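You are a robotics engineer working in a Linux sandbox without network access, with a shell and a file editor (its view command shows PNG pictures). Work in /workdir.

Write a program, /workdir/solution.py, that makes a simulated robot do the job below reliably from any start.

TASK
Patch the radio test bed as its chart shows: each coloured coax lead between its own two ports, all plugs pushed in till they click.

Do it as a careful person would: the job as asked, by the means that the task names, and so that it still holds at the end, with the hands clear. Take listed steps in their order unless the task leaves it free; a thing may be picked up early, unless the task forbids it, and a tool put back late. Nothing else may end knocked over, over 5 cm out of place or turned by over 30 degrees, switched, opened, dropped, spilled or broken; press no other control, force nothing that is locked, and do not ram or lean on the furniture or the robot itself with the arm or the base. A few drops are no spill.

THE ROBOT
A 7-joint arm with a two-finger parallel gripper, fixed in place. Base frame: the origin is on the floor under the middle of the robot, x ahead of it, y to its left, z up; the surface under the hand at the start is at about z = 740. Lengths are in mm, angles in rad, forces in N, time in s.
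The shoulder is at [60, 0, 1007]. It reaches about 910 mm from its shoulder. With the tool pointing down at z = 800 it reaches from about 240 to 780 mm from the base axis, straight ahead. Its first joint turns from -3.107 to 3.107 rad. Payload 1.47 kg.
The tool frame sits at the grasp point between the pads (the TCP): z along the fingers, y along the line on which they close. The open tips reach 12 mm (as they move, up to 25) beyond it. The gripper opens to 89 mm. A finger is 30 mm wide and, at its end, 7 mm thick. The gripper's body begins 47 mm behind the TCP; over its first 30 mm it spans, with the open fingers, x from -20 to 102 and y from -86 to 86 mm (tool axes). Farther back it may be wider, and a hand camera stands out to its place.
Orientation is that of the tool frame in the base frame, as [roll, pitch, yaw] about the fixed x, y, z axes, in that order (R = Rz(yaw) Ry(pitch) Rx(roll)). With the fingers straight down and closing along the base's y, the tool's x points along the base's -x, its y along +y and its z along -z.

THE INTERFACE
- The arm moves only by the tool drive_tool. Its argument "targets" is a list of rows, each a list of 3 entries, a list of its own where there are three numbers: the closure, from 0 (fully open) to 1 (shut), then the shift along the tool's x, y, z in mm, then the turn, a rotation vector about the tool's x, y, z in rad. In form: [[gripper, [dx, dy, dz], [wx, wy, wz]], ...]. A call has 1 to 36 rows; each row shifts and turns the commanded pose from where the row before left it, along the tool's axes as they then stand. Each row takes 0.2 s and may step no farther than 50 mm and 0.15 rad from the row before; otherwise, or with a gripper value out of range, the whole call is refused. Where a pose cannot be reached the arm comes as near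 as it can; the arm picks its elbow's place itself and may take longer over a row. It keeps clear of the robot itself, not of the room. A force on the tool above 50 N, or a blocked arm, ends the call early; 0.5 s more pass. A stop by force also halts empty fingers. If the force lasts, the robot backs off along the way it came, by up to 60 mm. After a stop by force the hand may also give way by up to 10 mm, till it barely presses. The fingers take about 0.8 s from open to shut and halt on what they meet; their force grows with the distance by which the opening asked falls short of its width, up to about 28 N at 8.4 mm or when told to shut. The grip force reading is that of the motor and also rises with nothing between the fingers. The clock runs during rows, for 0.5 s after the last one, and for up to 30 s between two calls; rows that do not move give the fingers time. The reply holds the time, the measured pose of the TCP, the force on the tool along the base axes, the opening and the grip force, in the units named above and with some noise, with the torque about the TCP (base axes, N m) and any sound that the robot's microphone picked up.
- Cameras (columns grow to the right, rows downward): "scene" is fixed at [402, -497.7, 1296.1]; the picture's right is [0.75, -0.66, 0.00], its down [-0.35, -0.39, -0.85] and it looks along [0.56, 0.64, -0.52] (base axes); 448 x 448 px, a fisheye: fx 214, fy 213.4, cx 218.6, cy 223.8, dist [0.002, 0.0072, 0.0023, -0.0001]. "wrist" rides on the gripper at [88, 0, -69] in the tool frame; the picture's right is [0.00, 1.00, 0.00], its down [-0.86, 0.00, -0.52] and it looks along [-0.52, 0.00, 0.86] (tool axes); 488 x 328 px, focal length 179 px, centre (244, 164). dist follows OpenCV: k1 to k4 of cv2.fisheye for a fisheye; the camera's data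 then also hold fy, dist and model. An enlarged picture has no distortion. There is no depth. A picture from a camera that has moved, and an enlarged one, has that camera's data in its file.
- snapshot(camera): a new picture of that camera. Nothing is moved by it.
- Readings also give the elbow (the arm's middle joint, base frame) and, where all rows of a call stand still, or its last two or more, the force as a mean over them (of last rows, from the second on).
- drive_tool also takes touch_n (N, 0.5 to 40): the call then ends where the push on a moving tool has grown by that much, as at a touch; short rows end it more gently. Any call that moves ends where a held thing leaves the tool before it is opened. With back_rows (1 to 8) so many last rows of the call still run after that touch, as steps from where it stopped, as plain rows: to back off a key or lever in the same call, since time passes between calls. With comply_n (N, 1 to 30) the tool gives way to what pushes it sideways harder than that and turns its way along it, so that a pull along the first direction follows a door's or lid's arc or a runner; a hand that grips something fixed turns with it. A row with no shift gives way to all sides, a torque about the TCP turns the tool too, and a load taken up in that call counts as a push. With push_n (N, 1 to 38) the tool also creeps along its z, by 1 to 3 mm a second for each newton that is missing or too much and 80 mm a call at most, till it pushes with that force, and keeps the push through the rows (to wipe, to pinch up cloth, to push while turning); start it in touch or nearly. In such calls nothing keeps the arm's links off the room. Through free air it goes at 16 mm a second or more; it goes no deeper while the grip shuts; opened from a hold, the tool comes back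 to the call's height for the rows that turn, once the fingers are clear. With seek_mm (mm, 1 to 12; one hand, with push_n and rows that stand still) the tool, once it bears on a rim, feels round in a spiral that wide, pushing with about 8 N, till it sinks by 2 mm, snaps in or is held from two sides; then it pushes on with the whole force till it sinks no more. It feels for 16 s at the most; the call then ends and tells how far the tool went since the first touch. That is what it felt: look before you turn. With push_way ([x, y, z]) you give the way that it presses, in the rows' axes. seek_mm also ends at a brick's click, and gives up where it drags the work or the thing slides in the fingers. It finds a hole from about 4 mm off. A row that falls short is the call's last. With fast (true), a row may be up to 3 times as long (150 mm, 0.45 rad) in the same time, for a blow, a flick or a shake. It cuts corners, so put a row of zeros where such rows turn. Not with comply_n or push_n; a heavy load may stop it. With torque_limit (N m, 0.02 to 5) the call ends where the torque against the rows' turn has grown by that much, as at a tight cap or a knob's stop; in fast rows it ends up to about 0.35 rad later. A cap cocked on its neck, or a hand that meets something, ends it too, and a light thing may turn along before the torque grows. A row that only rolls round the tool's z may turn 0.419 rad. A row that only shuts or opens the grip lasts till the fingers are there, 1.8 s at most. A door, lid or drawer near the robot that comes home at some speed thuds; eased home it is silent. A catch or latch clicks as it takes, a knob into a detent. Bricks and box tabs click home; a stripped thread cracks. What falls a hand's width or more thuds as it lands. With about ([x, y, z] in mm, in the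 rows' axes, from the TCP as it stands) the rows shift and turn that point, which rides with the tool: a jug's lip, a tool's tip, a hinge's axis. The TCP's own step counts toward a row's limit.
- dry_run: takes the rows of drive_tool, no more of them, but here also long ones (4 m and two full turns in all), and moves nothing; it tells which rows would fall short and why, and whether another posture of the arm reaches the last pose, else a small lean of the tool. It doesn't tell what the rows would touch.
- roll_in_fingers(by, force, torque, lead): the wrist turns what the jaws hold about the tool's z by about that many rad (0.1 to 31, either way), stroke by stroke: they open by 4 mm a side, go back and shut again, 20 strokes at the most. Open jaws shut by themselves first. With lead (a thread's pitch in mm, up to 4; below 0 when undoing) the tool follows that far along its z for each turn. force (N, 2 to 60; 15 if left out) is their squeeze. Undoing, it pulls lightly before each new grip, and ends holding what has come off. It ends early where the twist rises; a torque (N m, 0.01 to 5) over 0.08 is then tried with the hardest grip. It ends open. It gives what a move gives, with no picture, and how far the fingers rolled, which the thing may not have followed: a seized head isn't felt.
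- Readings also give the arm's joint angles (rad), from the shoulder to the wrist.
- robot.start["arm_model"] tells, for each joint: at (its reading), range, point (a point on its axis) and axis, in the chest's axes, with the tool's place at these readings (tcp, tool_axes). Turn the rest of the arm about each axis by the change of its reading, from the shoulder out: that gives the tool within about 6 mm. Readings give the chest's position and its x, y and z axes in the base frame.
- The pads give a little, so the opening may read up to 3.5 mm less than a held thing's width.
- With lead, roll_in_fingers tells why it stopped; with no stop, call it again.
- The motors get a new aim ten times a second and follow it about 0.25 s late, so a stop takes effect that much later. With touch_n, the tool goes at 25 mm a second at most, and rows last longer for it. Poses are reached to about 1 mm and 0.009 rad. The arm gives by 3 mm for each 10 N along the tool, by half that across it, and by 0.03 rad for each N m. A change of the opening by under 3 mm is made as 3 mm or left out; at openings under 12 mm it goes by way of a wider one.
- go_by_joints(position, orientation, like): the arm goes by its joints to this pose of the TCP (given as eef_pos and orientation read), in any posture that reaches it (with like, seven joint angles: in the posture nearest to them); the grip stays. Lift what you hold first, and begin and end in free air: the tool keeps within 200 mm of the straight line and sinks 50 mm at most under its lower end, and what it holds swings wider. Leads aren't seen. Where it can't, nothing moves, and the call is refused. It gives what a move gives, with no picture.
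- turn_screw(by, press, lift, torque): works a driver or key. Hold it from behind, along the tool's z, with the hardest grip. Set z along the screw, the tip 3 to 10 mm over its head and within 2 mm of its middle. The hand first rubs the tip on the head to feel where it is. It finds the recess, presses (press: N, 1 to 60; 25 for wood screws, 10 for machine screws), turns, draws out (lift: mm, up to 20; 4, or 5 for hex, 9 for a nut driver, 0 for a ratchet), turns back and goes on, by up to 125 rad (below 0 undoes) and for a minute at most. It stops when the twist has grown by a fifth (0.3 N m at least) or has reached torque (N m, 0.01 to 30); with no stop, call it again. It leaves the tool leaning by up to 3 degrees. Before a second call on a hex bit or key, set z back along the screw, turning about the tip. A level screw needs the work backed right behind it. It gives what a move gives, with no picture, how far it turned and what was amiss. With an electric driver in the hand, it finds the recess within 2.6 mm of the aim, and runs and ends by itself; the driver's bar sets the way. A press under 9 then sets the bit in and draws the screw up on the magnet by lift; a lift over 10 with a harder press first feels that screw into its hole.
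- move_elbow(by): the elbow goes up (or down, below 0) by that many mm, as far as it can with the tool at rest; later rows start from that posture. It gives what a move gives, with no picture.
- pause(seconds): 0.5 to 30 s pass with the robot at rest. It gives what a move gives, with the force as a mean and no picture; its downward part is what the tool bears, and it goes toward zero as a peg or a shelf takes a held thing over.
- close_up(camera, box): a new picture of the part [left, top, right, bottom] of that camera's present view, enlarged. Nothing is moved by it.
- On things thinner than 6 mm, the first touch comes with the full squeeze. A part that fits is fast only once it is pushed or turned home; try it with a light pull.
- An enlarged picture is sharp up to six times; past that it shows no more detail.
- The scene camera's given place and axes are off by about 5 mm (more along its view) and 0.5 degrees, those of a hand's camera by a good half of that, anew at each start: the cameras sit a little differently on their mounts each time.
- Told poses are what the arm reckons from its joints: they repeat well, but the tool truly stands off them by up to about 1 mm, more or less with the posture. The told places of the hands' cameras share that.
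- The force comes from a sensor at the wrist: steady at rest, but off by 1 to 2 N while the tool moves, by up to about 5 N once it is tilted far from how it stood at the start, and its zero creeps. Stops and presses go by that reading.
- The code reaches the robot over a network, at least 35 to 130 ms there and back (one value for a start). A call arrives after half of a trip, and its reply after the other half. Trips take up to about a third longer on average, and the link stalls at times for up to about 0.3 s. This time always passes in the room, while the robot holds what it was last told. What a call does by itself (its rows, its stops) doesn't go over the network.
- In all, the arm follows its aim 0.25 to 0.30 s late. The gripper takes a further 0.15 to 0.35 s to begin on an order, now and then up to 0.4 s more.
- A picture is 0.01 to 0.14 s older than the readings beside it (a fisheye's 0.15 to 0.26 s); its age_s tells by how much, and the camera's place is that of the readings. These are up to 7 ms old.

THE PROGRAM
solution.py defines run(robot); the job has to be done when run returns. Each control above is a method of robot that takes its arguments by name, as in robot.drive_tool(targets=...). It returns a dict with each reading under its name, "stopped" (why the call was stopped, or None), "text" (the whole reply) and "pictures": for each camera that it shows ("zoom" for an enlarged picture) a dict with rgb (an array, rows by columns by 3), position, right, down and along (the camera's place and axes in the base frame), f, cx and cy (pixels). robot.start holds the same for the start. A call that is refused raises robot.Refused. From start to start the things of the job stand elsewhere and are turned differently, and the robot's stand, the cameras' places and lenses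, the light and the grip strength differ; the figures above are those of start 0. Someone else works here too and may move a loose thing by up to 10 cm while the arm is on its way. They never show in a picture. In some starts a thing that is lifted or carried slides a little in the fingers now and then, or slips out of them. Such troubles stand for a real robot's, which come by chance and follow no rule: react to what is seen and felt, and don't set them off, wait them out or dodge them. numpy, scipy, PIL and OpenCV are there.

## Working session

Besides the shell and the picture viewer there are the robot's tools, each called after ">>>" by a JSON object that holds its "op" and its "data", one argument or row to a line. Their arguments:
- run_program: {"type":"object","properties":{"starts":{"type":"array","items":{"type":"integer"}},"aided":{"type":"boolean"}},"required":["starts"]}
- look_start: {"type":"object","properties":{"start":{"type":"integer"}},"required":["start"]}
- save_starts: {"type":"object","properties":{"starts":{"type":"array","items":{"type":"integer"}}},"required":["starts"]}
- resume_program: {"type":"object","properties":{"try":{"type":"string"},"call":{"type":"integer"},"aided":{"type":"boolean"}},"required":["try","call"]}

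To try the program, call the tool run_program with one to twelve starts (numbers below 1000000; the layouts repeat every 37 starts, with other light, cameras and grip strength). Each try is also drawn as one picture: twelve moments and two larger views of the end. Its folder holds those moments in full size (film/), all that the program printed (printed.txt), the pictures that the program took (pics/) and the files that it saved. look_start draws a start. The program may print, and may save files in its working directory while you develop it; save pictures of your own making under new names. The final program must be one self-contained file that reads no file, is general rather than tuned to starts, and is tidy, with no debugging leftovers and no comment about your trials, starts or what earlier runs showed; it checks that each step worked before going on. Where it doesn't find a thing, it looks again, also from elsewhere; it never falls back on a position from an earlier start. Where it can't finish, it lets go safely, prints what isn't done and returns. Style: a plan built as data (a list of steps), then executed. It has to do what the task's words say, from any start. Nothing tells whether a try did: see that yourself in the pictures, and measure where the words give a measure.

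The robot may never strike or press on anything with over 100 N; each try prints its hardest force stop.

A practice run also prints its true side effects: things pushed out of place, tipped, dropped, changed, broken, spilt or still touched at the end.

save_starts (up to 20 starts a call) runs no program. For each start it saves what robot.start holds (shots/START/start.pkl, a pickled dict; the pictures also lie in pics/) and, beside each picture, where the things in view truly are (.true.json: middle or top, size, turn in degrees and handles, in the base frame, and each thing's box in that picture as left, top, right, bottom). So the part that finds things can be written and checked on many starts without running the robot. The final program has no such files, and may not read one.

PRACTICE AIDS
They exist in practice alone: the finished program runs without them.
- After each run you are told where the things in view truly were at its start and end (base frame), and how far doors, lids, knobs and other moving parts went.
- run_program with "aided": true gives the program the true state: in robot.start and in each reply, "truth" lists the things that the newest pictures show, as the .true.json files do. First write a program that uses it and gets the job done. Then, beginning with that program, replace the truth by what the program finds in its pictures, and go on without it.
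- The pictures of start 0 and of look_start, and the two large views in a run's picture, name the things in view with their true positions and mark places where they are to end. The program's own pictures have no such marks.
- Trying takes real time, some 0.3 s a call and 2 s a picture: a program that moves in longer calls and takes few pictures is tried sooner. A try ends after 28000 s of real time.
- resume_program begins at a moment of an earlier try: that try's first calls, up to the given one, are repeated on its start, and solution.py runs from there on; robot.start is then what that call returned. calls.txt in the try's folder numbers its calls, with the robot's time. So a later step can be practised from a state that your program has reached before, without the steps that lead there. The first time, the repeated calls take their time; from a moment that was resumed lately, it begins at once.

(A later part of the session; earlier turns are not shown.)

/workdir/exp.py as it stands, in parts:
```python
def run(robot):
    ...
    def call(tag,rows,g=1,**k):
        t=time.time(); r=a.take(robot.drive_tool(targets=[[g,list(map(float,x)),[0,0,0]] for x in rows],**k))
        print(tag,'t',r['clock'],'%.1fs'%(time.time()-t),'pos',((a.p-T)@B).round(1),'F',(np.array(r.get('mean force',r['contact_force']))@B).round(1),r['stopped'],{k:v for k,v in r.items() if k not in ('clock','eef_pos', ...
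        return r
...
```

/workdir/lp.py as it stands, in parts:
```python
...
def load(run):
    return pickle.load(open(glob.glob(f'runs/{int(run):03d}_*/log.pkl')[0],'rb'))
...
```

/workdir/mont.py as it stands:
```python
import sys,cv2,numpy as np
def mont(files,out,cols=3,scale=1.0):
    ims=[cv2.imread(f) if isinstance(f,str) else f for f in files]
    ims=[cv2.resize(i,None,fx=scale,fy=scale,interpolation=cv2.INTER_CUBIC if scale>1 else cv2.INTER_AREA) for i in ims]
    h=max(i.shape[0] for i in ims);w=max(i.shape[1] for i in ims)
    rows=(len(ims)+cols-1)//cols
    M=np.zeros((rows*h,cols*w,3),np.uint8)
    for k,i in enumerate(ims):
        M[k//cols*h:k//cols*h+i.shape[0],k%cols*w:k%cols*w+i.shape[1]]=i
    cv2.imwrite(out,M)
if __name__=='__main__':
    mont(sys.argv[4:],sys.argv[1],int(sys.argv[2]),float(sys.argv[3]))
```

View /workdir/v/a.png

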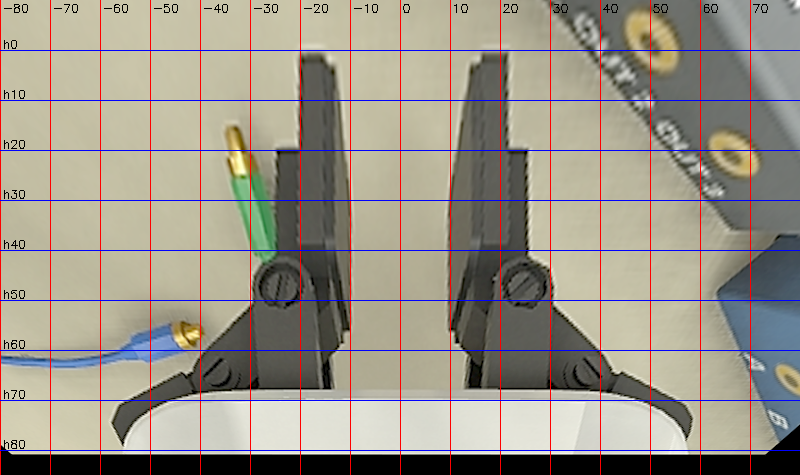

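```bash
cd /workdir; mkdir -p src; cat > src/a_base.py <<'E'
"""Patch the radio test bed as its chart shows.

The wrist camera finds the instruments, their ports and the leads, and reads the chart.
Each plug is then taken from above by its body, carried to its port and pushed in till it
clicks. Lengths are in mm, angles in rad, forces in N; a heading is an angle about the vertical.
"""
from dataclasses import dataclass, field

import cv2
import numpy as np
from scipy.optimize import least_squares, minimize
from scipy.spatial.transform import Rotation

UP = np.array([0.0, 0.0, 1.0])

# Arm and hand.
WRIST_BACK, WRIST_SIDE = 247.0, 76.0    # from the TCP to the wrist's centre
STRETCH_MIN, STRETCH_MAX = 195.0, 634.0  # usable distance from the shoulder to that centre
FULL_GAP = 89.0
FINGER_TIP, FINGER_HALF, FINGER_THICK = 25.0, 15.0, 7.0
KNUCKLE_HALF = 64.0                      # half the hand's width at the height of an instrument
FREE_ROWS = 172                          # rows of the wrist picture that the fingers never hide

# Instruments: name -> width and the side offsets of its groups of three ports, left to right.
INSTRUMENTS = {"transmitter": (180.0, [0.0]), "emulator": (340.0, [82.5, -82.5]), "receiver": (180.0, [0.0])}
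PORT_NAMES = ["transmitter A", "transmitter B", "transmitter C", "IN 1", "IN 2", "IN 3",
              "OUT 1", "OUT 2", "OUT 3", "receiver A", "receiver B", "receiver C"]
BOX_DEPTH, BOX_HEIGHT = 160.0, 68.0
PORT_HEIGHT, PORT_PITCH, RING_RADIUS = 40.0, 45.0, 9.5
NOMINAL_BENCH = 740.0

# A plug along its axis, from its middle: pin, collar, body, cone.
TIP, COLLAR_FRONT, BODY_FRONT, BODY_BACK, CONE_BACK = 24.0, 16.0, 11.0, -14.0, -24.0
PIN_RADIUS, COLLAR_RADIUS, BODY_RADIUS, CABLE_RADIUS = 3.25, 6.0, 6.5, 2.1

# Hue ranges (degrees) of the leads once the bench has been balanced to its own colour.
HUES = {"red": (-18, 11), "orange": (11, 34), "yellow": (34, 62), "green": (95, 170),
        "blue": (198, 245), "purple": (250, 305)}
COLOURS = list(HUES)
BENCH_RGB = np.array([176.0, 166.0, 126.0])


class Setback(Exception):
    """A step did not work; the job may still be finished another way."""


# ---------------------------------------------------------------- geometry

def ahead(heading):
    return np.array([np.cos(heading), np.sin(heading), 0.0])


def leftward(heading):
    return np.array([-np.sin(heading), np.cos(heading), 0.0])


def heading_of(vector):
    return float(np.arctan2(vector[1], vector[0]))


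def wrap(angle):
    return (angle + np.pi) % (2 * np.pi) - np.pi


def at_height(point, z):
    return np.array([point[0], point[1], z], float)


def flat_distance(a, b):
    return float(np.hypot(a[0] - b[0], a[1] - b[1]))


def tool_frame(heading, tilt=0.0):
    """Fingers down, camera side towards the heading, finger tips swung forward by the tilt."""
    x = np.cos(tilt) * ahead(heading) + np.sin(tilt) * UP
    z = np.sin(tilt) * ahead(heading) - np.cos(tilt) * UP
    return np.column_stack([x, np.cross(z, x), z])


def lattice(*axes):
    """All combinations of the given values, one to a row."""
    return np.stack(np.meshgrid(*axes, indexing="ij"), -1).reshape(-1, len(axes)).astype(float)


def place(points, origin, heading):
    """Flat points given as (ahead, left) of a pose, in the base frame."""
    points = np.asarray(points, float)
    return origin + points[..., :1] * ahead(heading) + points[..., 1:2] * leftward(heading)


# ---------------------------------------------------------------- the arm

class Arm:
    """Moves the tool to poses of the base frame and keeps the latest readings."""

    def __init__(self, robot):
        self.robot = robot
        self.shoulder = np.add(robot.start["chest position"], robot.start["arm_model"]["point"][1])
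        self.closure = 0.0
        self.read(robot.start)

    def read(self, reply):
        self.pos = np.array(reply["eef_pos"], float)
        self.rot = Rotation.from_euler("xyz", reply["orientation"]).as_matrix()
        self.joints = np.array(reply["joint angles"], float)
        self.force = np.array(reply.get("mean force", reply["contact_force"]), float)
        self.gap = reply["finger_gap"]
        self.heard = str(reply.get("heard", ""))
        self.stopped = reply["stopped"]

    def azimuth(self, point):
        return heading_of(point - self.shoulder)

    def stretch(self, pos, rot):
        """Distance from the shoulder to the wrist's centre at a tool pose."""
        axis = rot[:, 2]
        back = pos - WRIST_BACK * axis - self.shoulder
        along = back @ axis
        return float(np.hypot(along, np.linalg.norm(back - along * axis) - WRIST_SIDE))

    def reaches(self, pos, rot):
        facing_out = abs(wrap(heading_of(-np.cross(rot[:, 1], UP)) - self.azimuth(pos))) < 2.75
        return facing_out and STRETCH_MIN < self.stretch(pos, rot) < STRETCH_MAX

    def drive(self, rows, **options):
        """Run rows of (shift, turn); False if they were stopped early."""
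        rows = [[self.closure, [float(v) for v in shift], [float(v) for v in turn]] for shift, turn in rows]
        for first in range(0, len(rows), 36):
            self.read(self.robot.drive_tool(targets=rows[first:first + 36], **options))
            if self.stopped:
                return False
        return True

    def rest(self, count):
        return [(np.zeros(3), np.zeros(3))] * count

    def follow(self, poses, step=40.0, settle=1, **options):
        """Go through the poses on straight lines; False if stopped early."""
        pos, rot, rows = self.pos, self.rot, []
        for goal, goal_rot in poses:
            turn = Rotation.from_matrix(rot.T @ goal_rot).as_rotvec()
            count = int(max(np.linalg.norm(goal - pos) / step, np.linalg.norm(turn) / 0.13)) + 1
            for _ in range(count):
                rows.append((rot.T @ (goal - pos) / count, turn / count))
                rot = rot @ Rotation.from_rotvec(turn / count).as_matrix()
            pos = goal
        return self.drive(rows + self.rest(settle), **options)

    def move(self, pos, rot=None, **options):
        return self.follow([(pos, self.rot if rot is None else rot)], **options)

    def trim(self, pos, rot):
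        """Take out what is left of the error at a pose in free air."""
        for _ in range(2):
            turn = Rotation.from_matrix(self.rot.T @ rot).magnitude()
            if np.linalg.norm(pos - self.pos) < 0.7 and turn < 0.01:
                return
            self.move(pos, rot)

    def travel(self, pos, rot, floor):
        """Go to a pose round the shoulder, crossing no lower than the floor."""
        def polar(point, frame):
            heading = heading_of(np.cross(UP, frame[:, 1]))
            bearing = self.azimuth(point)
            return np.array([bearing, flat_distance(point, self.shoulder), max(point[2], floor),
                             wrap(heading - bearing), np.arctan2(frame[2, 0], -frame[2, 2])])

        start, end = polar(self.pos, self.rot), polar(pos, rot)
        count = int(max(abs(end[0] - start[0]) / 0.07, abs(end[3] - start[3]) / 0.2)) + 1
        poses = [(at_height(self.pos, floor), self.rot)] if self.pos[2] < floor - 3 else []
        for share in np.arange(1, count + 1) / count:
            bearing, radius, z, heading, tilt = start + share * (end - start)
            poses.append((at_height(self.shoulder + radius * ahead(bearing), z), tool_frame(bearing + heading, tilt)))
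        if pos[2] < floor:
            poses.append((pos, rot))
        if not self.follow(poses, step=46.0, settle=2) or np.linalg.norm(self.pos - pos) > 12:
            raise Setback(f"the arm did not get to its place ({self.stopped})")

    def unwind(self, pos, rot):
        """Go by joints to a pose in free air, in the plain elbow-up posture."""
        like = [self.azimuth(pos), -0.3, 0.0, 2.0, 0.0, 1.0, 0.0]
        orientation = Rotation.from_matrix(rot).as_euler("xyz").tolist()
        self.read(self.robot.go_by_joints(position=[float(v) for v in pos], orientation=orientation, like=like))

    def twisted(self):
        swivel = abs(np.sin(self.joints[1]) * np.sin(self.joints[2]))
        return swivel > 0.2 or abs(self.joints[2]) > 1.0 or abs(self.joints[4]) > 0.7

    def set_gap(self, gap):
        self.closure = float(np.clip(1 - gap / FULL_GAP, 0, 1))
        self.drive(self.rest(3))


# ---------------------------------------------------------------- pictures

@dataclass
class View:
    """A colour-balanced picture with its pinhole camera (axes: right, down, along)."""
    rgb: np.ndarray
    position: np.ndarray
    axes: np.ndarray
    f: float
    centre: np.ndarray

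    def project(self, points):
        local = (np.asarray(points, float) - self.position) @ self.axes
        return self.centre + self.f * local[..., :2] / np.maximum(local[..., 2:], 1e-3)

    def rays(self, pixels):
        flat = (np.asarray(pixels, float) - self.centre) / self.f
        return np.concatenate([flat, np.ones_like(flat[..., :1])], -1) @ self.axes.T


def sample(image, pixels):
    """Bilinear values of an image at (column, row) places; zero outside."""
    pixels = np.asarray(pixels, np.float32)
    count = pixels.size // 2
    padded = np.zeros((-(-count // 1024) * 1024, 2), np.float32)
    padded[:count] = pixels.reshape(-1, 2)
    values = cv2.remap(np.asarray(image, np.float32), padded.reshape(-1, 1024, 2), None, cv2.INTER_LINEAR)
    return values.reshape(len(padded), -1)[:count].reshape(pixels.shape[:-1] + image.shape[2:])


def hsv(rgb):
    """Hue in degrees from -40, saturation, and value as a share of the bench's."""
    hue, saturation, value = cv2.split(cv2.cvtColor(np.asarray(rgb, np.float32), cv2.COLOR_RGB2HSV))
    return (hue + 40) % 360 - 40, saturation, value / BENCH_RGB[0]


def lead_labels(rgb):
    """For each pixel the index of its lead colour, or -1."""
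    hue, saturation, value = hsv(rgb)
    labels = np.full(hue.shape, -1, np.int8)
    for index, (colour, (low, high)) in enumerate(HUES.items()):
        vivid = {"yellow": 0.55, "orange": 0.5, "red": 0.42}.get(colour, 0.3)
        labels[(hue >= low) & (hue < high) & (saturation > vivid) & (value > 0.2)] = index
    return labels


def goldness(rgb):
    hue, saturation, value = hsv(rgb)
    return np.clip((saturation - 0.35) / 0.25, 0, 1) * ((hue > 22) & (hue < 62) & (value > 0.2))


def bench_mask(rgb):
    hue, saturation, value = hsv(rgb)
    return (hue > 32) & (hue < 68) & (saturation > 0.17) & (saturation < 0.45) & (value > 0.35)


class Map:
    """Pictures laid flat on a level plane: columns run along the heading, rows to its left."""

    def __init__(self, views, middle, heading, half, mm):
        self.middle, self.heading, self.mm = np.asarray(middle, float), heading, mm
        self.half = np.round(np.asarray(half, float) / mm)
        columns, rows = np.meshgrid(np.arange(2 * self.half[0] + 1), np.arange(2 * self.half[1] + 1))
        points = self.point(np.stack([columns, rows], -1))
        self.rgb = np.zeros(columns.shape + (3,), np.float32)
        self.seen = np.zeros(columns.shape, bool)
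        for view in views:
            pixels = view.project(points)
            inside = ((pixels >= 0) & (pixels <= np.array(view.rgb.shape[1::-1]) - 1)).all(-1) & ~self.seen
            if inside.any():
                self.rgb[inside] = sample(view.rgb, pixels[inside])
                self.seen |= inside

    def point(self, pixels):
        return place((np.asarray(pixels, float) - self.half) * self.mm, self.middle, self.heading)

    def pixel(self, points):
        offset = np.asarray(points, float) - self.middle
        return np.stack([offset @ ahead(self.heading), offset @ leftward(self.heading)], -1) / self.mm + self.half


class Eye:
    """The wrist camera, with its colour balance and its true seat on the hand."""

    def __init__(self, robot, arm):
        self.robot, self.arm = robot, arm
        told = robot.start["pictures"]["wrist"]
        self.size = np.array(told["rgb"].shape[1::-1], float)
        self.f, self.centre = told["f"], np.array([told["cx"], told["cy"]])
        self.axes = arm.rot.T @ np.column_stack([told["right"], told["down"], told["along"]])
        self.told_seat = arm.rot.T @ (told["position"] - arm.pos)
        self.seat = self.told_seat.copy()
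        self.gain = np.ones(3)

    def take(self, box=None):
        """A picture of the whole view, or an enlarged one of a box in it."""
        if box is None:
            told = self.robot.snapshot(camera="wrist")["pictures"]["wrist"]
        else:
            told = self.robot.close_up(camera="wrist", box=[int(round(v)) for v in box])["pictures"]["zoom"]
        position = told["position"] + self.arm.rot @ (self.seat - self.told_seat)
        return View((told["rgb"] * self.gain).astype(np.float32), position,
                    np.column_stack([told["right"], told["down"], told["along"]]),
                    told["f"], np.array([told["cx"], told["cy"]]) - 0.5)

    def outlook(self):
        return View(None, self.arm.pos + self.arm.rot @ self.seat, self.arm.rot @ self.axes, self.f, self.centre)

    def frame(self, points):
        """One enlarged picture that holds the points as far as the camera sees them."""
        pixels = np.clip(self.outlook().project(points), 0, self.size)
        low, high = pixels.min(0), pixels.max(0)
        half = self.size / 2 * np.clip(np.max((high - low) / self.size), 1 / 6, 1)
        middle = np.clip((low + high) / 2, half, self.size - half)
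        return self.take([*(middle - half), *(middle + half)])

    def tiles(self, points, zoom):
        """Enlarged pictures that together cover the points, above the fingers."""
        pixels = np.clip(self.outlook().project(points), 0, [self.size[0], FREE_ROWS])
        low, high, tile = pixels.min(0), pixels.max(0), self.size / zoom
        starts = []
        for axis, limit in enumerate([self.size[0], FREE_ROWS]):
            count = int(np.ceil((high[axis] - low[axis] - 4) / (tile[axis] - 2)))
            first = np.linspace(low[axis], high[axis] - tile[axis], count) if count > 1 \
                else [(low[axis] + high[axis] - tile[axis]) / 2]
            starts.append(np.clip(first, 0, limit - tile[axis]))
        return [self.take([*corner, *(corner + tile)]) for corner in lattice(*starts)]

    def pose(self, points, tilt):
        """Outward-facing tool poses of one tilt that put the camera at the points, or as near as the arm gets."""
        heading = self.arm.azimuth(points[0])
        for shift in np.arange(0, 300, 10.0):
            for lean in sorted(np.arange(tilt % 0.1, max(tilt, 0.75) + 0.01, 0.1), key=lambda t: abs(t - tilt)):
                rot = tool_frame(heading, lean)
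                places = [point - shift * ahead(heading) - rot @ self.seat for point in points]
                if all(self.arm.reaches(pos, rot) for pos in places):
                    return places, rot
        raise Setback("no place to look from")
E
cat > src/b_find.py <<'E'


# ---------------------------------------------------------------- finding the equipment

def bench_colour(rgb):
    """The bench's colour as this camera shows it: the commonest warm tone."""
    pixels = rgb.reshape(-1, 3)[::3] + 1.0
    warmth = np.log(pixels[:, 0] / pixels[:, 2])
    tint = np.log(pixels[:, 1] / np.sqrt(pixels[:, 0] * pixels[:, 2]))
    weight = pixels.sum(1) * np.clip(warmth + 0.1, 0, 0.4) * (np.abs(tint - 0.1) < 0.15)
    counts, edges = np.histogram(warmth, np.arange(-0.1, 0.9, 0.02), weights=weight)
    peak = edges[np.argmax(np.convolve(counts, [1, 2, 3, 2, 1], "same"))] + 0.01
    return np.median(pixels[(np.abs(warmth - peak) < 0.04) & (weight > 0)], axis=0)


def finger_corners(view):
    """The outer corners of the two finger tips in a picture of them over the bench."""
    bright = cv2.GaussianBlur(view.rgb.max(2), (0, 0), 0.8)
    level = (np.percentile(bright[-40:], 8) + np.median(bright[:60])) / 2
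    _, parts = cv2.connectedComponents((bright < level).astype(np.uint8))
    middle, corners = bright.shape[1] // 2, []
    for side, columns in ((-1, slice(0, middle)), (1, slice(middle, None))):
        bottom = parts[-1, columns]
        if not bottom.any():
            raise Setback("a finger is not in the picture")
        finger = parts == np.bincount(bottom[bottom > 0]).argmax()
        top = int(np.argmax(finger.sum(1) > 8))
        rows = np.arange(top + 6, min(top + 40, len(finger)))
        edge = [side * np.max(side * np.nonzero(finger[row])[0]) + side * 0.5 for row in rows]
        line = np.polyfit(rows, edge, 1)
        if top < 3 or np.std(edge - np.polyval(line, rows)) > 0.8:
            raise Setback("a finger's outline is not clear")
        inner = (np.polyval(line, top) - side * np.arange(6, 16)).astype(int)
        row = np.mean(np.argmax(finger[:, inner], axis=0)) - 0.5
        corners.append([np.polyval(line, row), row])
    return np.array(corners)


@dataclass
class Box:
    """An instrument: the middle of its top and the heading in which plugs go into it."""
    name: str
    middle: np.ndarray
    heading: float

    @property
    def half(self):
        return np.array([BOX_DEPTH, INSTRUMENTS[self.name][0]]) / 2

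    def corners(self):
        return place(self.half * [[1, 1], [1, -1], [-1, -1], [-1, 1]], self.middle, self.heading)

    def clearance(self, points):
        """Level distance of points from the box; below zero inside it."""
        offset = np.asarray(points) - self.middle
        out = np.abs(np.stack([offset @ ahead(self.heading), offset @ leftward(self.heading)], -1)) - self.half
        return np.linalg.norm(np.maximum(out, 0), axis=-1) + np.minimum(out.max(-1), 0)


def find_boxes(views, shoulder, bearing, top):
    """The best match for each instrument's top, as name -> (score, Box)."""
    mm, best = 5.0, {}
    middle = at_height(shoulder + 600 * ahead(bearing), top)
    for heading in bearing + np.radians(np.arange(-75, 76, 5)):
        flat = Map(views, middle, heading, (700, 700), mm)
        hue, saturation, value = hsv(flat.rgb)
        tones = {"transmitter": (saturation < 0.16) & (value > 0.95),
                 "emulator": (saturation < 0.25) & (value > 0.25) & (value < 0.85) & ~bench_mask(flat.rgb),
                 "receiver": (saturation > 0.4) & (hue > 190) & (hue < 235)}
        points = flat.point(np.stack(np.meshgrid(*map(np.arange, flat.seen.shape[::-1])), -1)) - shoulder
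        facing = (points @ ahead(heading) > 0.6 * np.hypot(points[..., 0], points[..., 1]))
        facing &= np.hypot(points[..., 0], points[..., 1]) < 1000

        def share(mask, size, forward=0.0):
            mean = cv2.boxFilter(mask.astype(np.float32), -1, tuple(int(v / mm) | 1 for v in size),
                                 borderType=cv2.BORDER_CONSTANT)
            return np.roll(mean, -int(forward / mm), axis=1)

        for name, (width, _) in INSTRUMENTS.items():
            inside = share(tones[name], (BOX_DEPTH, width))
            outer = share(tones[name], (BOX_DEPTH + 40, width + 40))
            area, outer_area = BOX_DEPTH * width, (BOX_DEPTH + 40) * (width + 40)
            border = (outer * outer_area - inside * area) / (outer_area - area)
            front = share(bench_mask(flat.rgb), (50, width), -BOX_DEPTH / 2 - 70)
            score = (inside - 0.7 * border + 0.5 * (np.minimum(front, 0.7) - 0.7)) * facing
            row, column = np.unravel_index(np.argmax(score), score.shape)
            if score[row, column] > best.get(name, (0.0,))[0]:
                best[name] = (float(score[row, column]), Box(name, flat.point([column, row]), float(heading)))
    return best


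def fit_rings(view, middle, heading, reach, turn):
    """Fit a row of three gold port rings near a guess: its middle, heading and how well it fits."""
    gold = goldness(view.rgb).astype(np.float32)
    angles = np.radians(np.arange(-30, 211, 20))

    def ring_points(radius):
        rim = np.column_stack([radius * np.cos(angles), radius * np.sin(angles)])
        return np.concatenate([rim + [offset, 0] for offset in (-PORT_PITCH, 0, PORT_PITCH)])

    def scores(poses, image, inner, outer):
        total = 0.0
        for sign, radius in ((1, inner), (-1, outer)):
            side, height = ring_points(radius).T
            turned = heading + poses[:, 2:]
            points = place(poses[:, :2], middle, heading)[:, None] + np.stack(
                [-np.sin(turned) * side, np.cos(turned) * side, height + 0 * turned], -1)
            total = total + sign * sample(image, view.project(points)).mean(1)
        return total

    soft = cv2.GaussianBlur(gold, (0, 0), 1.5)
    poses = lattice(np.arange(-reach, reach + 1, 2.0), np.arange(-reach, reach + 1, 3.0),
                    np.arange(-turn, turn + 0.01, 0.04))
    coarse = np.concatenate([scores(part, soft, 6.5, 13.0) for part in np.array_split(poses, len(poses) // 4000 + 1)])
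    pose = poses[np.argmax(coarse)]
    for step in (0.8, 0.3, 0.1):
        poses = pose + lattice(*[np.arange(-4, 5)] * 3) * [step, step, step / 60]
        pose = poses[np.argmax(scores(poses, soft, RING_RADIUS - 1.3, RING_RADIUS + 1.3))]
    return place(pose[:2], middle, heading), heading + pose[2], float(scores(pose[None], gold, 7.0, 12.5)[0])


def read_chart(view):
    """The wire colour at each of the twelve ports in the chart's diagram, left to right, or None."""
    _, saturation, value = hsv(view.rgb)
    white = (saturation < 0.2) & (value > 0.72 * np.percentile(value, 90))
    outlines, _ = cv2.findContours(cv2.morphologyEx(white.astype(np.uint8), cv2.MORPH_OPEN, np.ones((3, 3))),
                                   cv2.RETR_EXTERNAL, cv2.CHAIN_APPROX_SIMPLE)
    if not outlines:
        return None
    sheet = cv2.fillConvexPoly(np.zeros(white.shape, np.uint8), cv2.convexHull(max(outlines, key=cv2.contourArea)), 1)
    labels = np.where(sheet > 0, lead_labels(view.rgb), -1)
    vivid = np.where(sheet > 0, saturation, 0)
    columns, votes = np.arange(labels.shape[1]), {}
    for slope, row in lattice(np.arange(-0.2, 0.21, 0.02), np.arange(len(labels))):
        rows = np.clip(np.round(row + slope * (columns - len(columns) / 2)).astype(int), 0, len(labels) - 1)
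        line, strength = labels[rows, columns], vivid[rows, columns]
        runs = np.flatnonzero(np.diff(np.r_[0, line >= 0, 0])).reshape(-1, 2)
        if len(runs) == len(PORT_NAMES) and np.diff(runs).max() < len(columns) / 40:
            wires = tuple(int(line[a + np.argmax(strength[a:b])]) for a, b in runs)
            if all(wires.count(index) == 2 for index in range(len(COLOURS))):
                votes[wires] = votes.get(wires, 0) + 1
    if not votes or max(votes.values()) < max(6, 0.7 * sum(votes.values())):
        return None
    return [COLOURS[index] for index in max(votes, key=votes.get)]
E
cat src/a_base.py src/b_find.py > sol_dev.py
cat > t1.py <<'E'
from sol_dev import *
import pickle,time
from mont import mont
ims=[]
for s in range(24):
    st=pickle.load(open(f'shots/{s}/start.pkl','rb')); c=st['pictures']['wrist']
    col=bench_colour(c['rgb'][:172].astype(float))
    v=View((c['rgb']*BENCH_RGB/col).astype(np.float32),c['position'],np.column_stack([c['right'],c['down'],c['along']]),c['f'],np.array([c['cx'],c['cy']])-.5)
    t=time.time(); sh=np.array([60,0,1007.])
    b=find_boxes([v],sh,heading_of(st['eef_pos']-sh),808)
    im=np.clip(v.rgb,0,255).astype(np.uint8)[...,::-1].copy()
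    for n,(sc,bx) in b.items():
        p=v.project(bx.corners()).astype(np.int32); cv2.polylines(im,[p],True,(0,0,255),1); cv2.line(im,p[2],p[3],(0,255,0),2); cv2.putText(im,'%s %.2f'%(n[0],sc),p.mean(0).astype(int),0,.6,(255,0,255),2)
    print(s,col,'%.1f'%(time.time()-t),end='; '); ims.append(im)
mont(ims,'v/a.png',5,.75)
E
python3 t1.py
```

```text
0 [191. 182. 142.] 0.5; 1 [192. 183. 148.] 0.5; 2 [183. 173. 147.] 0.5; 3 [179. 159. 119.] 0.5; 4 [171. 153. 123.] 0.5; 5 [151. 142. 114.] 0.5; 6 [164. 139. 103.] 0.5; 7 [141. 145. 130.] 0.5; 8 [134. 130. 111.] 0.5; 9 [170. 160. 130.] 0.6; 10 [185. 176. 145.] 0.6; 11 [162. 161. 140.] 0.6; 12 [170. 167. 146.] 0.6; 13 [151. 137. 114.] 0.5; 14 [135. 132. 117.] 0.5; 15 [159. 154. 124.] 0.5; 16 [159. 155. 131.] 0.5; 17 [130. 119.  89.] 0.5; 18 [159. 149. 120.] 0.5; 19 [154. 150. 123.] 0.6; 20 [153. 143. 120.] 0.6; 21 [181. 172. 147.] 0.6; 22 [159. 151. 123.] 0.6; 23 [127. 122.  99.] 0.5; 
```

View /workdir/v/a.png

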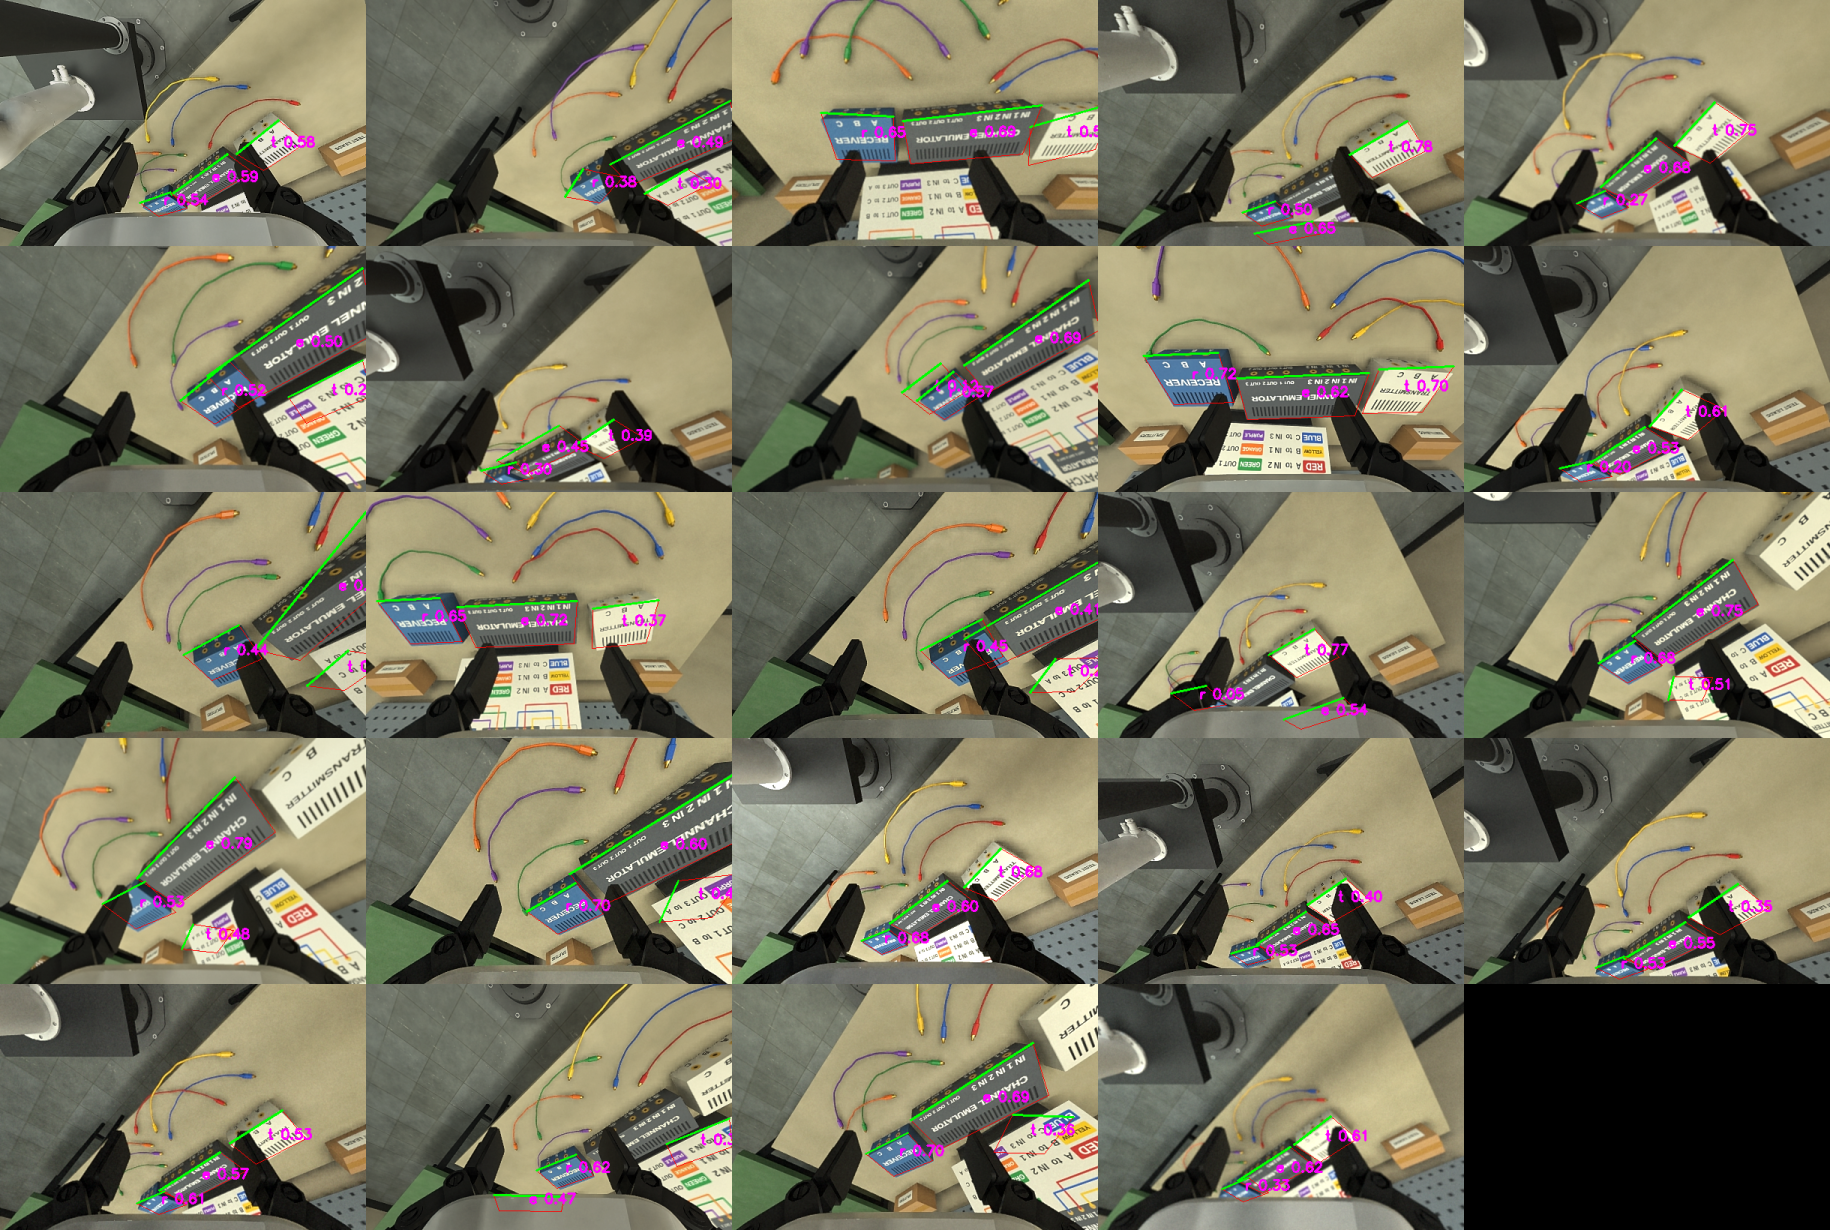

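```bash
cd /workdir; df -h . | tail -1; cat > src/d_job.py <<'E'


# ---------------------------------------------------------------- the job

@dataclass
class Row:
    """Three ports side by side, with the lettering on the top above them to know their place by."""
    box: str
    middle: np.ndarray
    heading: float
    lettering: np.ndarray = field(repr=False)


@dataclass
class Port:
    name: str
    colour: str
    row: int
    side: float
    plugged: bool = False


class Job:
    """What is known of the test bed, and the steps that a plan is made of."""

    def __init__(self, robot):
        self.arm = Arm(robot)
        self.eye = Eye(robot, self.arm)
        self.bench = NOMINAL_BENCH
        self.boxes, self.rows, self.ports = {}, {}, []

    @property
    def top(self):
        return self.bench + BOX_HEIGHT

    @property
    def clear_height(self):
        """TCP height at which the fingers pass over everything in front of the chart."""
        return self.top + FINGER_TIP + 17

    def go(self, pos, rot):
        self.arm.travel(pos, rot, self.clear_height)

    def look_from(self, point, tilt):
        (pos,), rot = self.eye.pose([point], tilt)
        self.go(pos, rot)
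        if self.arm.twisted() and pos[2] > self.bench + 200:
            self.arm.unwind(pos, rot)

    def towards_robot(self, point, distance):
        return point - distance * ahead(self.arm.azimuth(point))

    def wide_view(self):
        view = self.eye.take()
        view.rgb = view.rgb[:FREE_ROWS]
        return view

    # ------------------------------------------------------------ getting to know the bench

    def find_instruments(self):
        arm, first = self.arm, self.arm.azimuth(self.arm.pos)
        arm.closure = 1 - GRASP_GAP / FULL_GAP
        for swing in (0.0, 0.6, -0.6, 1.2, -1.2):
            bearing, radius = first + swing, 440.0
            for _ in range(2):
                (pos,), rot = self.eye.pose([at_height(arm.shoulder + radius * ahead(bearing), self.bench + 540)], 0.55)
                if self.eye.gain.std() == 0:
                    arm.unwind(pos, rot)
                    arm.drive(arm.rest(2))
                else:
                    self.go(pos, rot)
                self.eye.gain = self.eye.gain * BENCH_RGB / bench_colour(self.wide_view().rgb / self.eye.gain) / self.eye.gain
                found = find_boxes([self.wide_view()], arm.shoulder, bearing, self.top)
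                found = {name: box for name, (score, box) in found.items() if score > 0.4}
                if "emulator" not in found:
                    break
                middle = np.mean([box.middle for box in found.values()], axis=0)
                if len(found) == len(INSTRUMENTS) and abs(wrap(arm.azimuth(middle) - bearing)) < 0.3:
                    self.boxes = found
                    return
                bearing = arm.azimuth(found["emulator"].middle)
                radius = flat_distance(found["emulator"].middle, arm.shoulder) - 170
        raise Setback("the three instruments were not found")

    def gauge_bench(self):
        """Over a bare spot, find the camera's seat from the finger tips and the bench's height by touch."""
        arm, box = self.arm, self.boxes["emulator"]
        middle = at_height(box.middle - 230 * ahead(box.heading), self.bench)
        self.look_from(middle + 440 * UP, 0.35)
        flat = Map(self.eye.tiles(place(lattice([-150, 150], [-320, 320]), middle, box.heading), 2),
                   middle, box.heading, (150, 320), 2.0)
        bare = cv2.morphologyEx(bench_mask(flat.rgb).astype(np.uint8), cv2.MORPH_CLOSE, np.ones((2, 2)))
        room = cv2.distanceTransform(np.pad(bare, 1), cv2.DIST_L2, 5)[1:-1, 1:-1] * flat.mm
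        for index in np.argsort(-room, axis=None)[:4000]:
            spot = flat.point(np.unravel_index(index, room.shape)[::-1])
            rot = tool_frame(arm.azimuth(spot))
            if arm.reaches(spot + FINGER_TIP * UP, rot) and min(b.clearance(spot) for b in self.boxes.values()) > 75:
                break
        else:
            raise Setback("no bare spot on the bench")
        self.go(spot + (FINGER_TIP + 35) * UP, rot)
        self.calibrate()
        if arm.move(spot + (FINGER_TIP - 30) * UP, step=5, settle=0, touch_n=3):
            raise Setback("the bench is not where it was expected")
        self.bench = arm.pos[2] - FINGER_TIP
        arm.move(at_height(arm.pos, self.clear_height))

    def calibrate(self):
        arm, eye = self.arm, self.eye
        arm.set_gap(32)
        half = arm.gap / 2 + FINGER_THICK
        tips = np.array([[FINGER_HALF, -half, FINGER_TIP], [FINGER_HALF, half, FINGER_TIP]])
        view = eye.frame(arm.pos + (tips * [1, 1.6, 1]) @ arm.rot.T)
        rays = View(None, None, eye.axes, view.f, view.centre).rays(finger_corners(view))
        depth = 2 * half / (rays[1, 1] - rays[0, 1])
        seat = (tips - depth * rays).mean(0)
        if np.linalg.norm(seat - eye.told_seat) > 16:
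            raise Setback("the finger tips are not where they should be in the picture")
        eye.seat = seat
        arm.set_gap(GRASP_GAP)

    def measure_ports(self, name):
        """Look at an instrument from above, then at each row of its ports from close by."""
        box = self.boxes[name]
        front = at_height(box.middle - BOX_DEPTH / 2 * ahead(box.heading), self.top)
        self.look_from(self.towards_robot(front, 20) + 370 * UP, 0.35)
        score, seen = find_boxes([self.wide_view()], self.arm.shoulder, self.arm.azimuth(front), self.top).get(name, (0, None))
        if score < 0.4 or flat_distance(seen.middle, box.middle) > 160:
            raise Setback(f"the {name} is not where it was seen")
        box, rows = seen, []
        for side in INSTRUMENTS[name][1]:
            guess = at_height(place([-BOX_DEPTH / 2, side], box.middle, box.heading), self.bench + PORT_HEIGHT)
            rows.append(self.measure_row(name, guess, box.heading))
            heading = rows[0].heading if len(rows) == 1 else heading_of(np.cross(rows[0].middle - rows[1].middle, UP))
            box = Box(name, at_height(place([BOX_DEPTH / 2, -side], rows[-1].middle, heading), self.top), heading)
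        self.boxes[name] = box
        first = ROW_OWNERS.index(name)
        self.rows.update(enumerate(rows, first))

    def measure_row(self, name, middle, heading):
        for attempt, (back, height) in enumerate([(62, 185), (80, 170), (50, 140)]):
            eye_point = middle - back * ahead(heading) + height * UP
            (near, over), rot = self.eye.pose([eye_point, eye_point + (back + 10) * ahead(heading)], 0.3)
            self.go(near, rot)
            span = place(lattice([-20, 20], [-85, 85]), middle, heading)
            found, turned, quality = fit_rings(self.eye.frame(span), middle, heading, 18 + 10 * attempt, 0.16 + 0.08 * attempt)
            span = place(lattice([-5, 5], [-62, 62]), found, turned)
            found, turned, quality = fit_rings(self.eye.frame(span), found, turned, 2, 0.04)
            self.note(name, found, turned, quality)
            if quality > 0.6:
                self.arm.move(over, settle=2)
                patch = place([LETTERING_BACK, 0], at_height(found, self.top), turned)
                view = self.eye.frame(place(LETTERING_HALF * lattice([-1.1, 1.1], [-1.1, 1.1]), patch, turned))
                return Row(name, found, turned, Map([view], patch, turned, LETTERING_HALF, 0.5).rgb.mean(2))
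        raise Setback(f"the ports of the {name} were not found")

    def read_chart(self):
        box = self.boxes["emulator"]
        chart = at_height(box.middle + 200 * ahead(box.heading), self.bench + 220)
        for back, height, side in [(370, 220, 0), (330, 140, 0), (400, 260, 90), (400, 260, -90)]:
            point = self.towards_robot(chart, back) + side * leftward(box.heading) + height * UP
            self.look_from(point, 1.15)
            span = place(lattice([-60, 60], [-270, 270]), chart, box.heading)
            wires = read_chart(self.eye.frame(np.concatenate([span - 120 * UP, span + 140 * UP])))
            if wires:
                self.ports = [Port(name, colour, index // 3, PORT_PITCH * (1 - index % 3))
                              for index, (name, colour) in enumerate(zip(PORT_NAMES, wires))]
                return
        raise Setback("the chart could not be read")

    def note(self, *a):
        pass
E
cat >> src/a_base.py <<'E'
E
python3 - <<'E'
import re
s=open('/workdir/src/a_base.py').read()
s=s.replace('''BOX_DEPTH, BOX_HEIGHT = 160.0, 68.0
''','''ROW_OWNERS = [name for name, (_, rows) in INSTRUMENTS.items() for _ in rows]
BOX_DEPTH, BOX_HEIGHT = 160.0, 68.0
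LETTERING_BACK, LETTERING_HALF = 28.0, np.array([20.0, 70.0])  # the patch of a top that names a row of ports
''').replace('''FULL_GAP = 89.0
''','''FULL_GAP, GRASP_GAP = 89.0, 21.0
''')
open('/workdir/src/a_base.py','w').write(s)
E
cat > src/z_dev.py <<'E'


# ==== DEV ====
import pickle, sys, time, traceback
LOG = []
_take = Eye.take
def _logged(self, box=None):
    v = _take(self, box)
    names = [f.name for f in traceback.extract_stack()[:-1]][-4:]
    LOG.append(dict(position=v.position, axes=v.axes, f=v.f, centre=v.centre, gain=self.gain.copy(), pos=self.arm.pos.copy(),
                    rot=self.arm.rot.copy(), gap=self.arm.gap, tag='/'.join(names), seat=self.seat.copy(), eaxes=self.axes))
    return v
Eye.take = _logged
_read = Arm.read
def _read2(self, reply):
    _read(self, reply); self.clock = reply['clock']
    TRACE.append((reply['clock'], sys._getframe(3).f_code.co_name if sys._getframe(2).f_back else '', self.pos.round(1).tolist(), self.joints.round(2).tolist(), self.force.round(1).tolist(), self.gap, self.heard, self.stopped, len(LOG)))
TRACE = []
Arm.read = _read2
def fmt(x):
    if isinstance(x, (np.ndarray, list, tuple)) and len(x) and isinstance(x[0], (float, np.floating)): return str(np.round(x, 2).tolist())
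    if isinstance(x, (float, np.floating)): return '%.3f' % x
    return str(x)
OUT = []
def note(*a):
    OUT.append('[%d t%.0f] ' % (len(LOG), TRACE[-1][0]) + ' '.join(map(fmt, a)))
Job.note = lambda self, *a: note(*a)
_run = run
def run(robot):
    t = time.time()
    try:
        _run(robot)
    except Exception:
        note(traceback.format_exc()); print(traceback.format_exc()[-600:])
    finally:
        note('real time', time.time() - t)
        pickle.dump(dict(log=LOG, trace=TRACE, job={k: v for k, v in vars(JOB[0]).items() if k not in ('arm', 'eye')} and str({k: v for k, v in vars(JOB[0]).items() if k not in ('arm', 'eye')})), open('log.pkl', 'wb'))
        open('notes.txt', 'w').write('\n'.join(OUT) + '\n')
JOB = []
_init = Job.__init__
def _init2(self, robot):
    JOB.append(self); _init(self, robot)
Job.__init__ = _init2
E
cat > exp.py <<'E'

def run(robot):
    job=Job(robot); arm=job.arm; eye=job.eye
    job.find_instruments(); note(job.boxes)
    job.gauge_bench(); note('bench',job.bench,'seat',eye.seat,eye.seat-eye.told_seat)
    for g in (0,28):
        arm.set_gap(g); eye.frame(arm.pos+np.array([[15,-36,25],[15,36,25]])@arm.rot.T)
    arm.set_gap(GRASP_GAP)
    for n in INSTRUMENTS: job.measure_ports(n)
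    note(job.boxes)
    job.read_chart(); note([p.colour for p in job.ports])
    for a,b in ((0,1),(2,3)):
        h=heading_of(ahead(job.rows[a].heading)+ahead(job.rows[b].heading))
        m=at_height((job.rows[a].middle+job.rows[b].middle)/2-130*ahead(h),job.bench)
        job.look_from(m+480*UP,0.3)
        eye.tiles(place(lattice([-220,220],[-330,330]),m,h),3); note('group',m,h)
E
cat src/a_base.py src/b_find.py src/d_job.py exp.py src/z_dev.py > solution.py
```

```text
/dev/vda        252G  1.5G   80G   2% /
```

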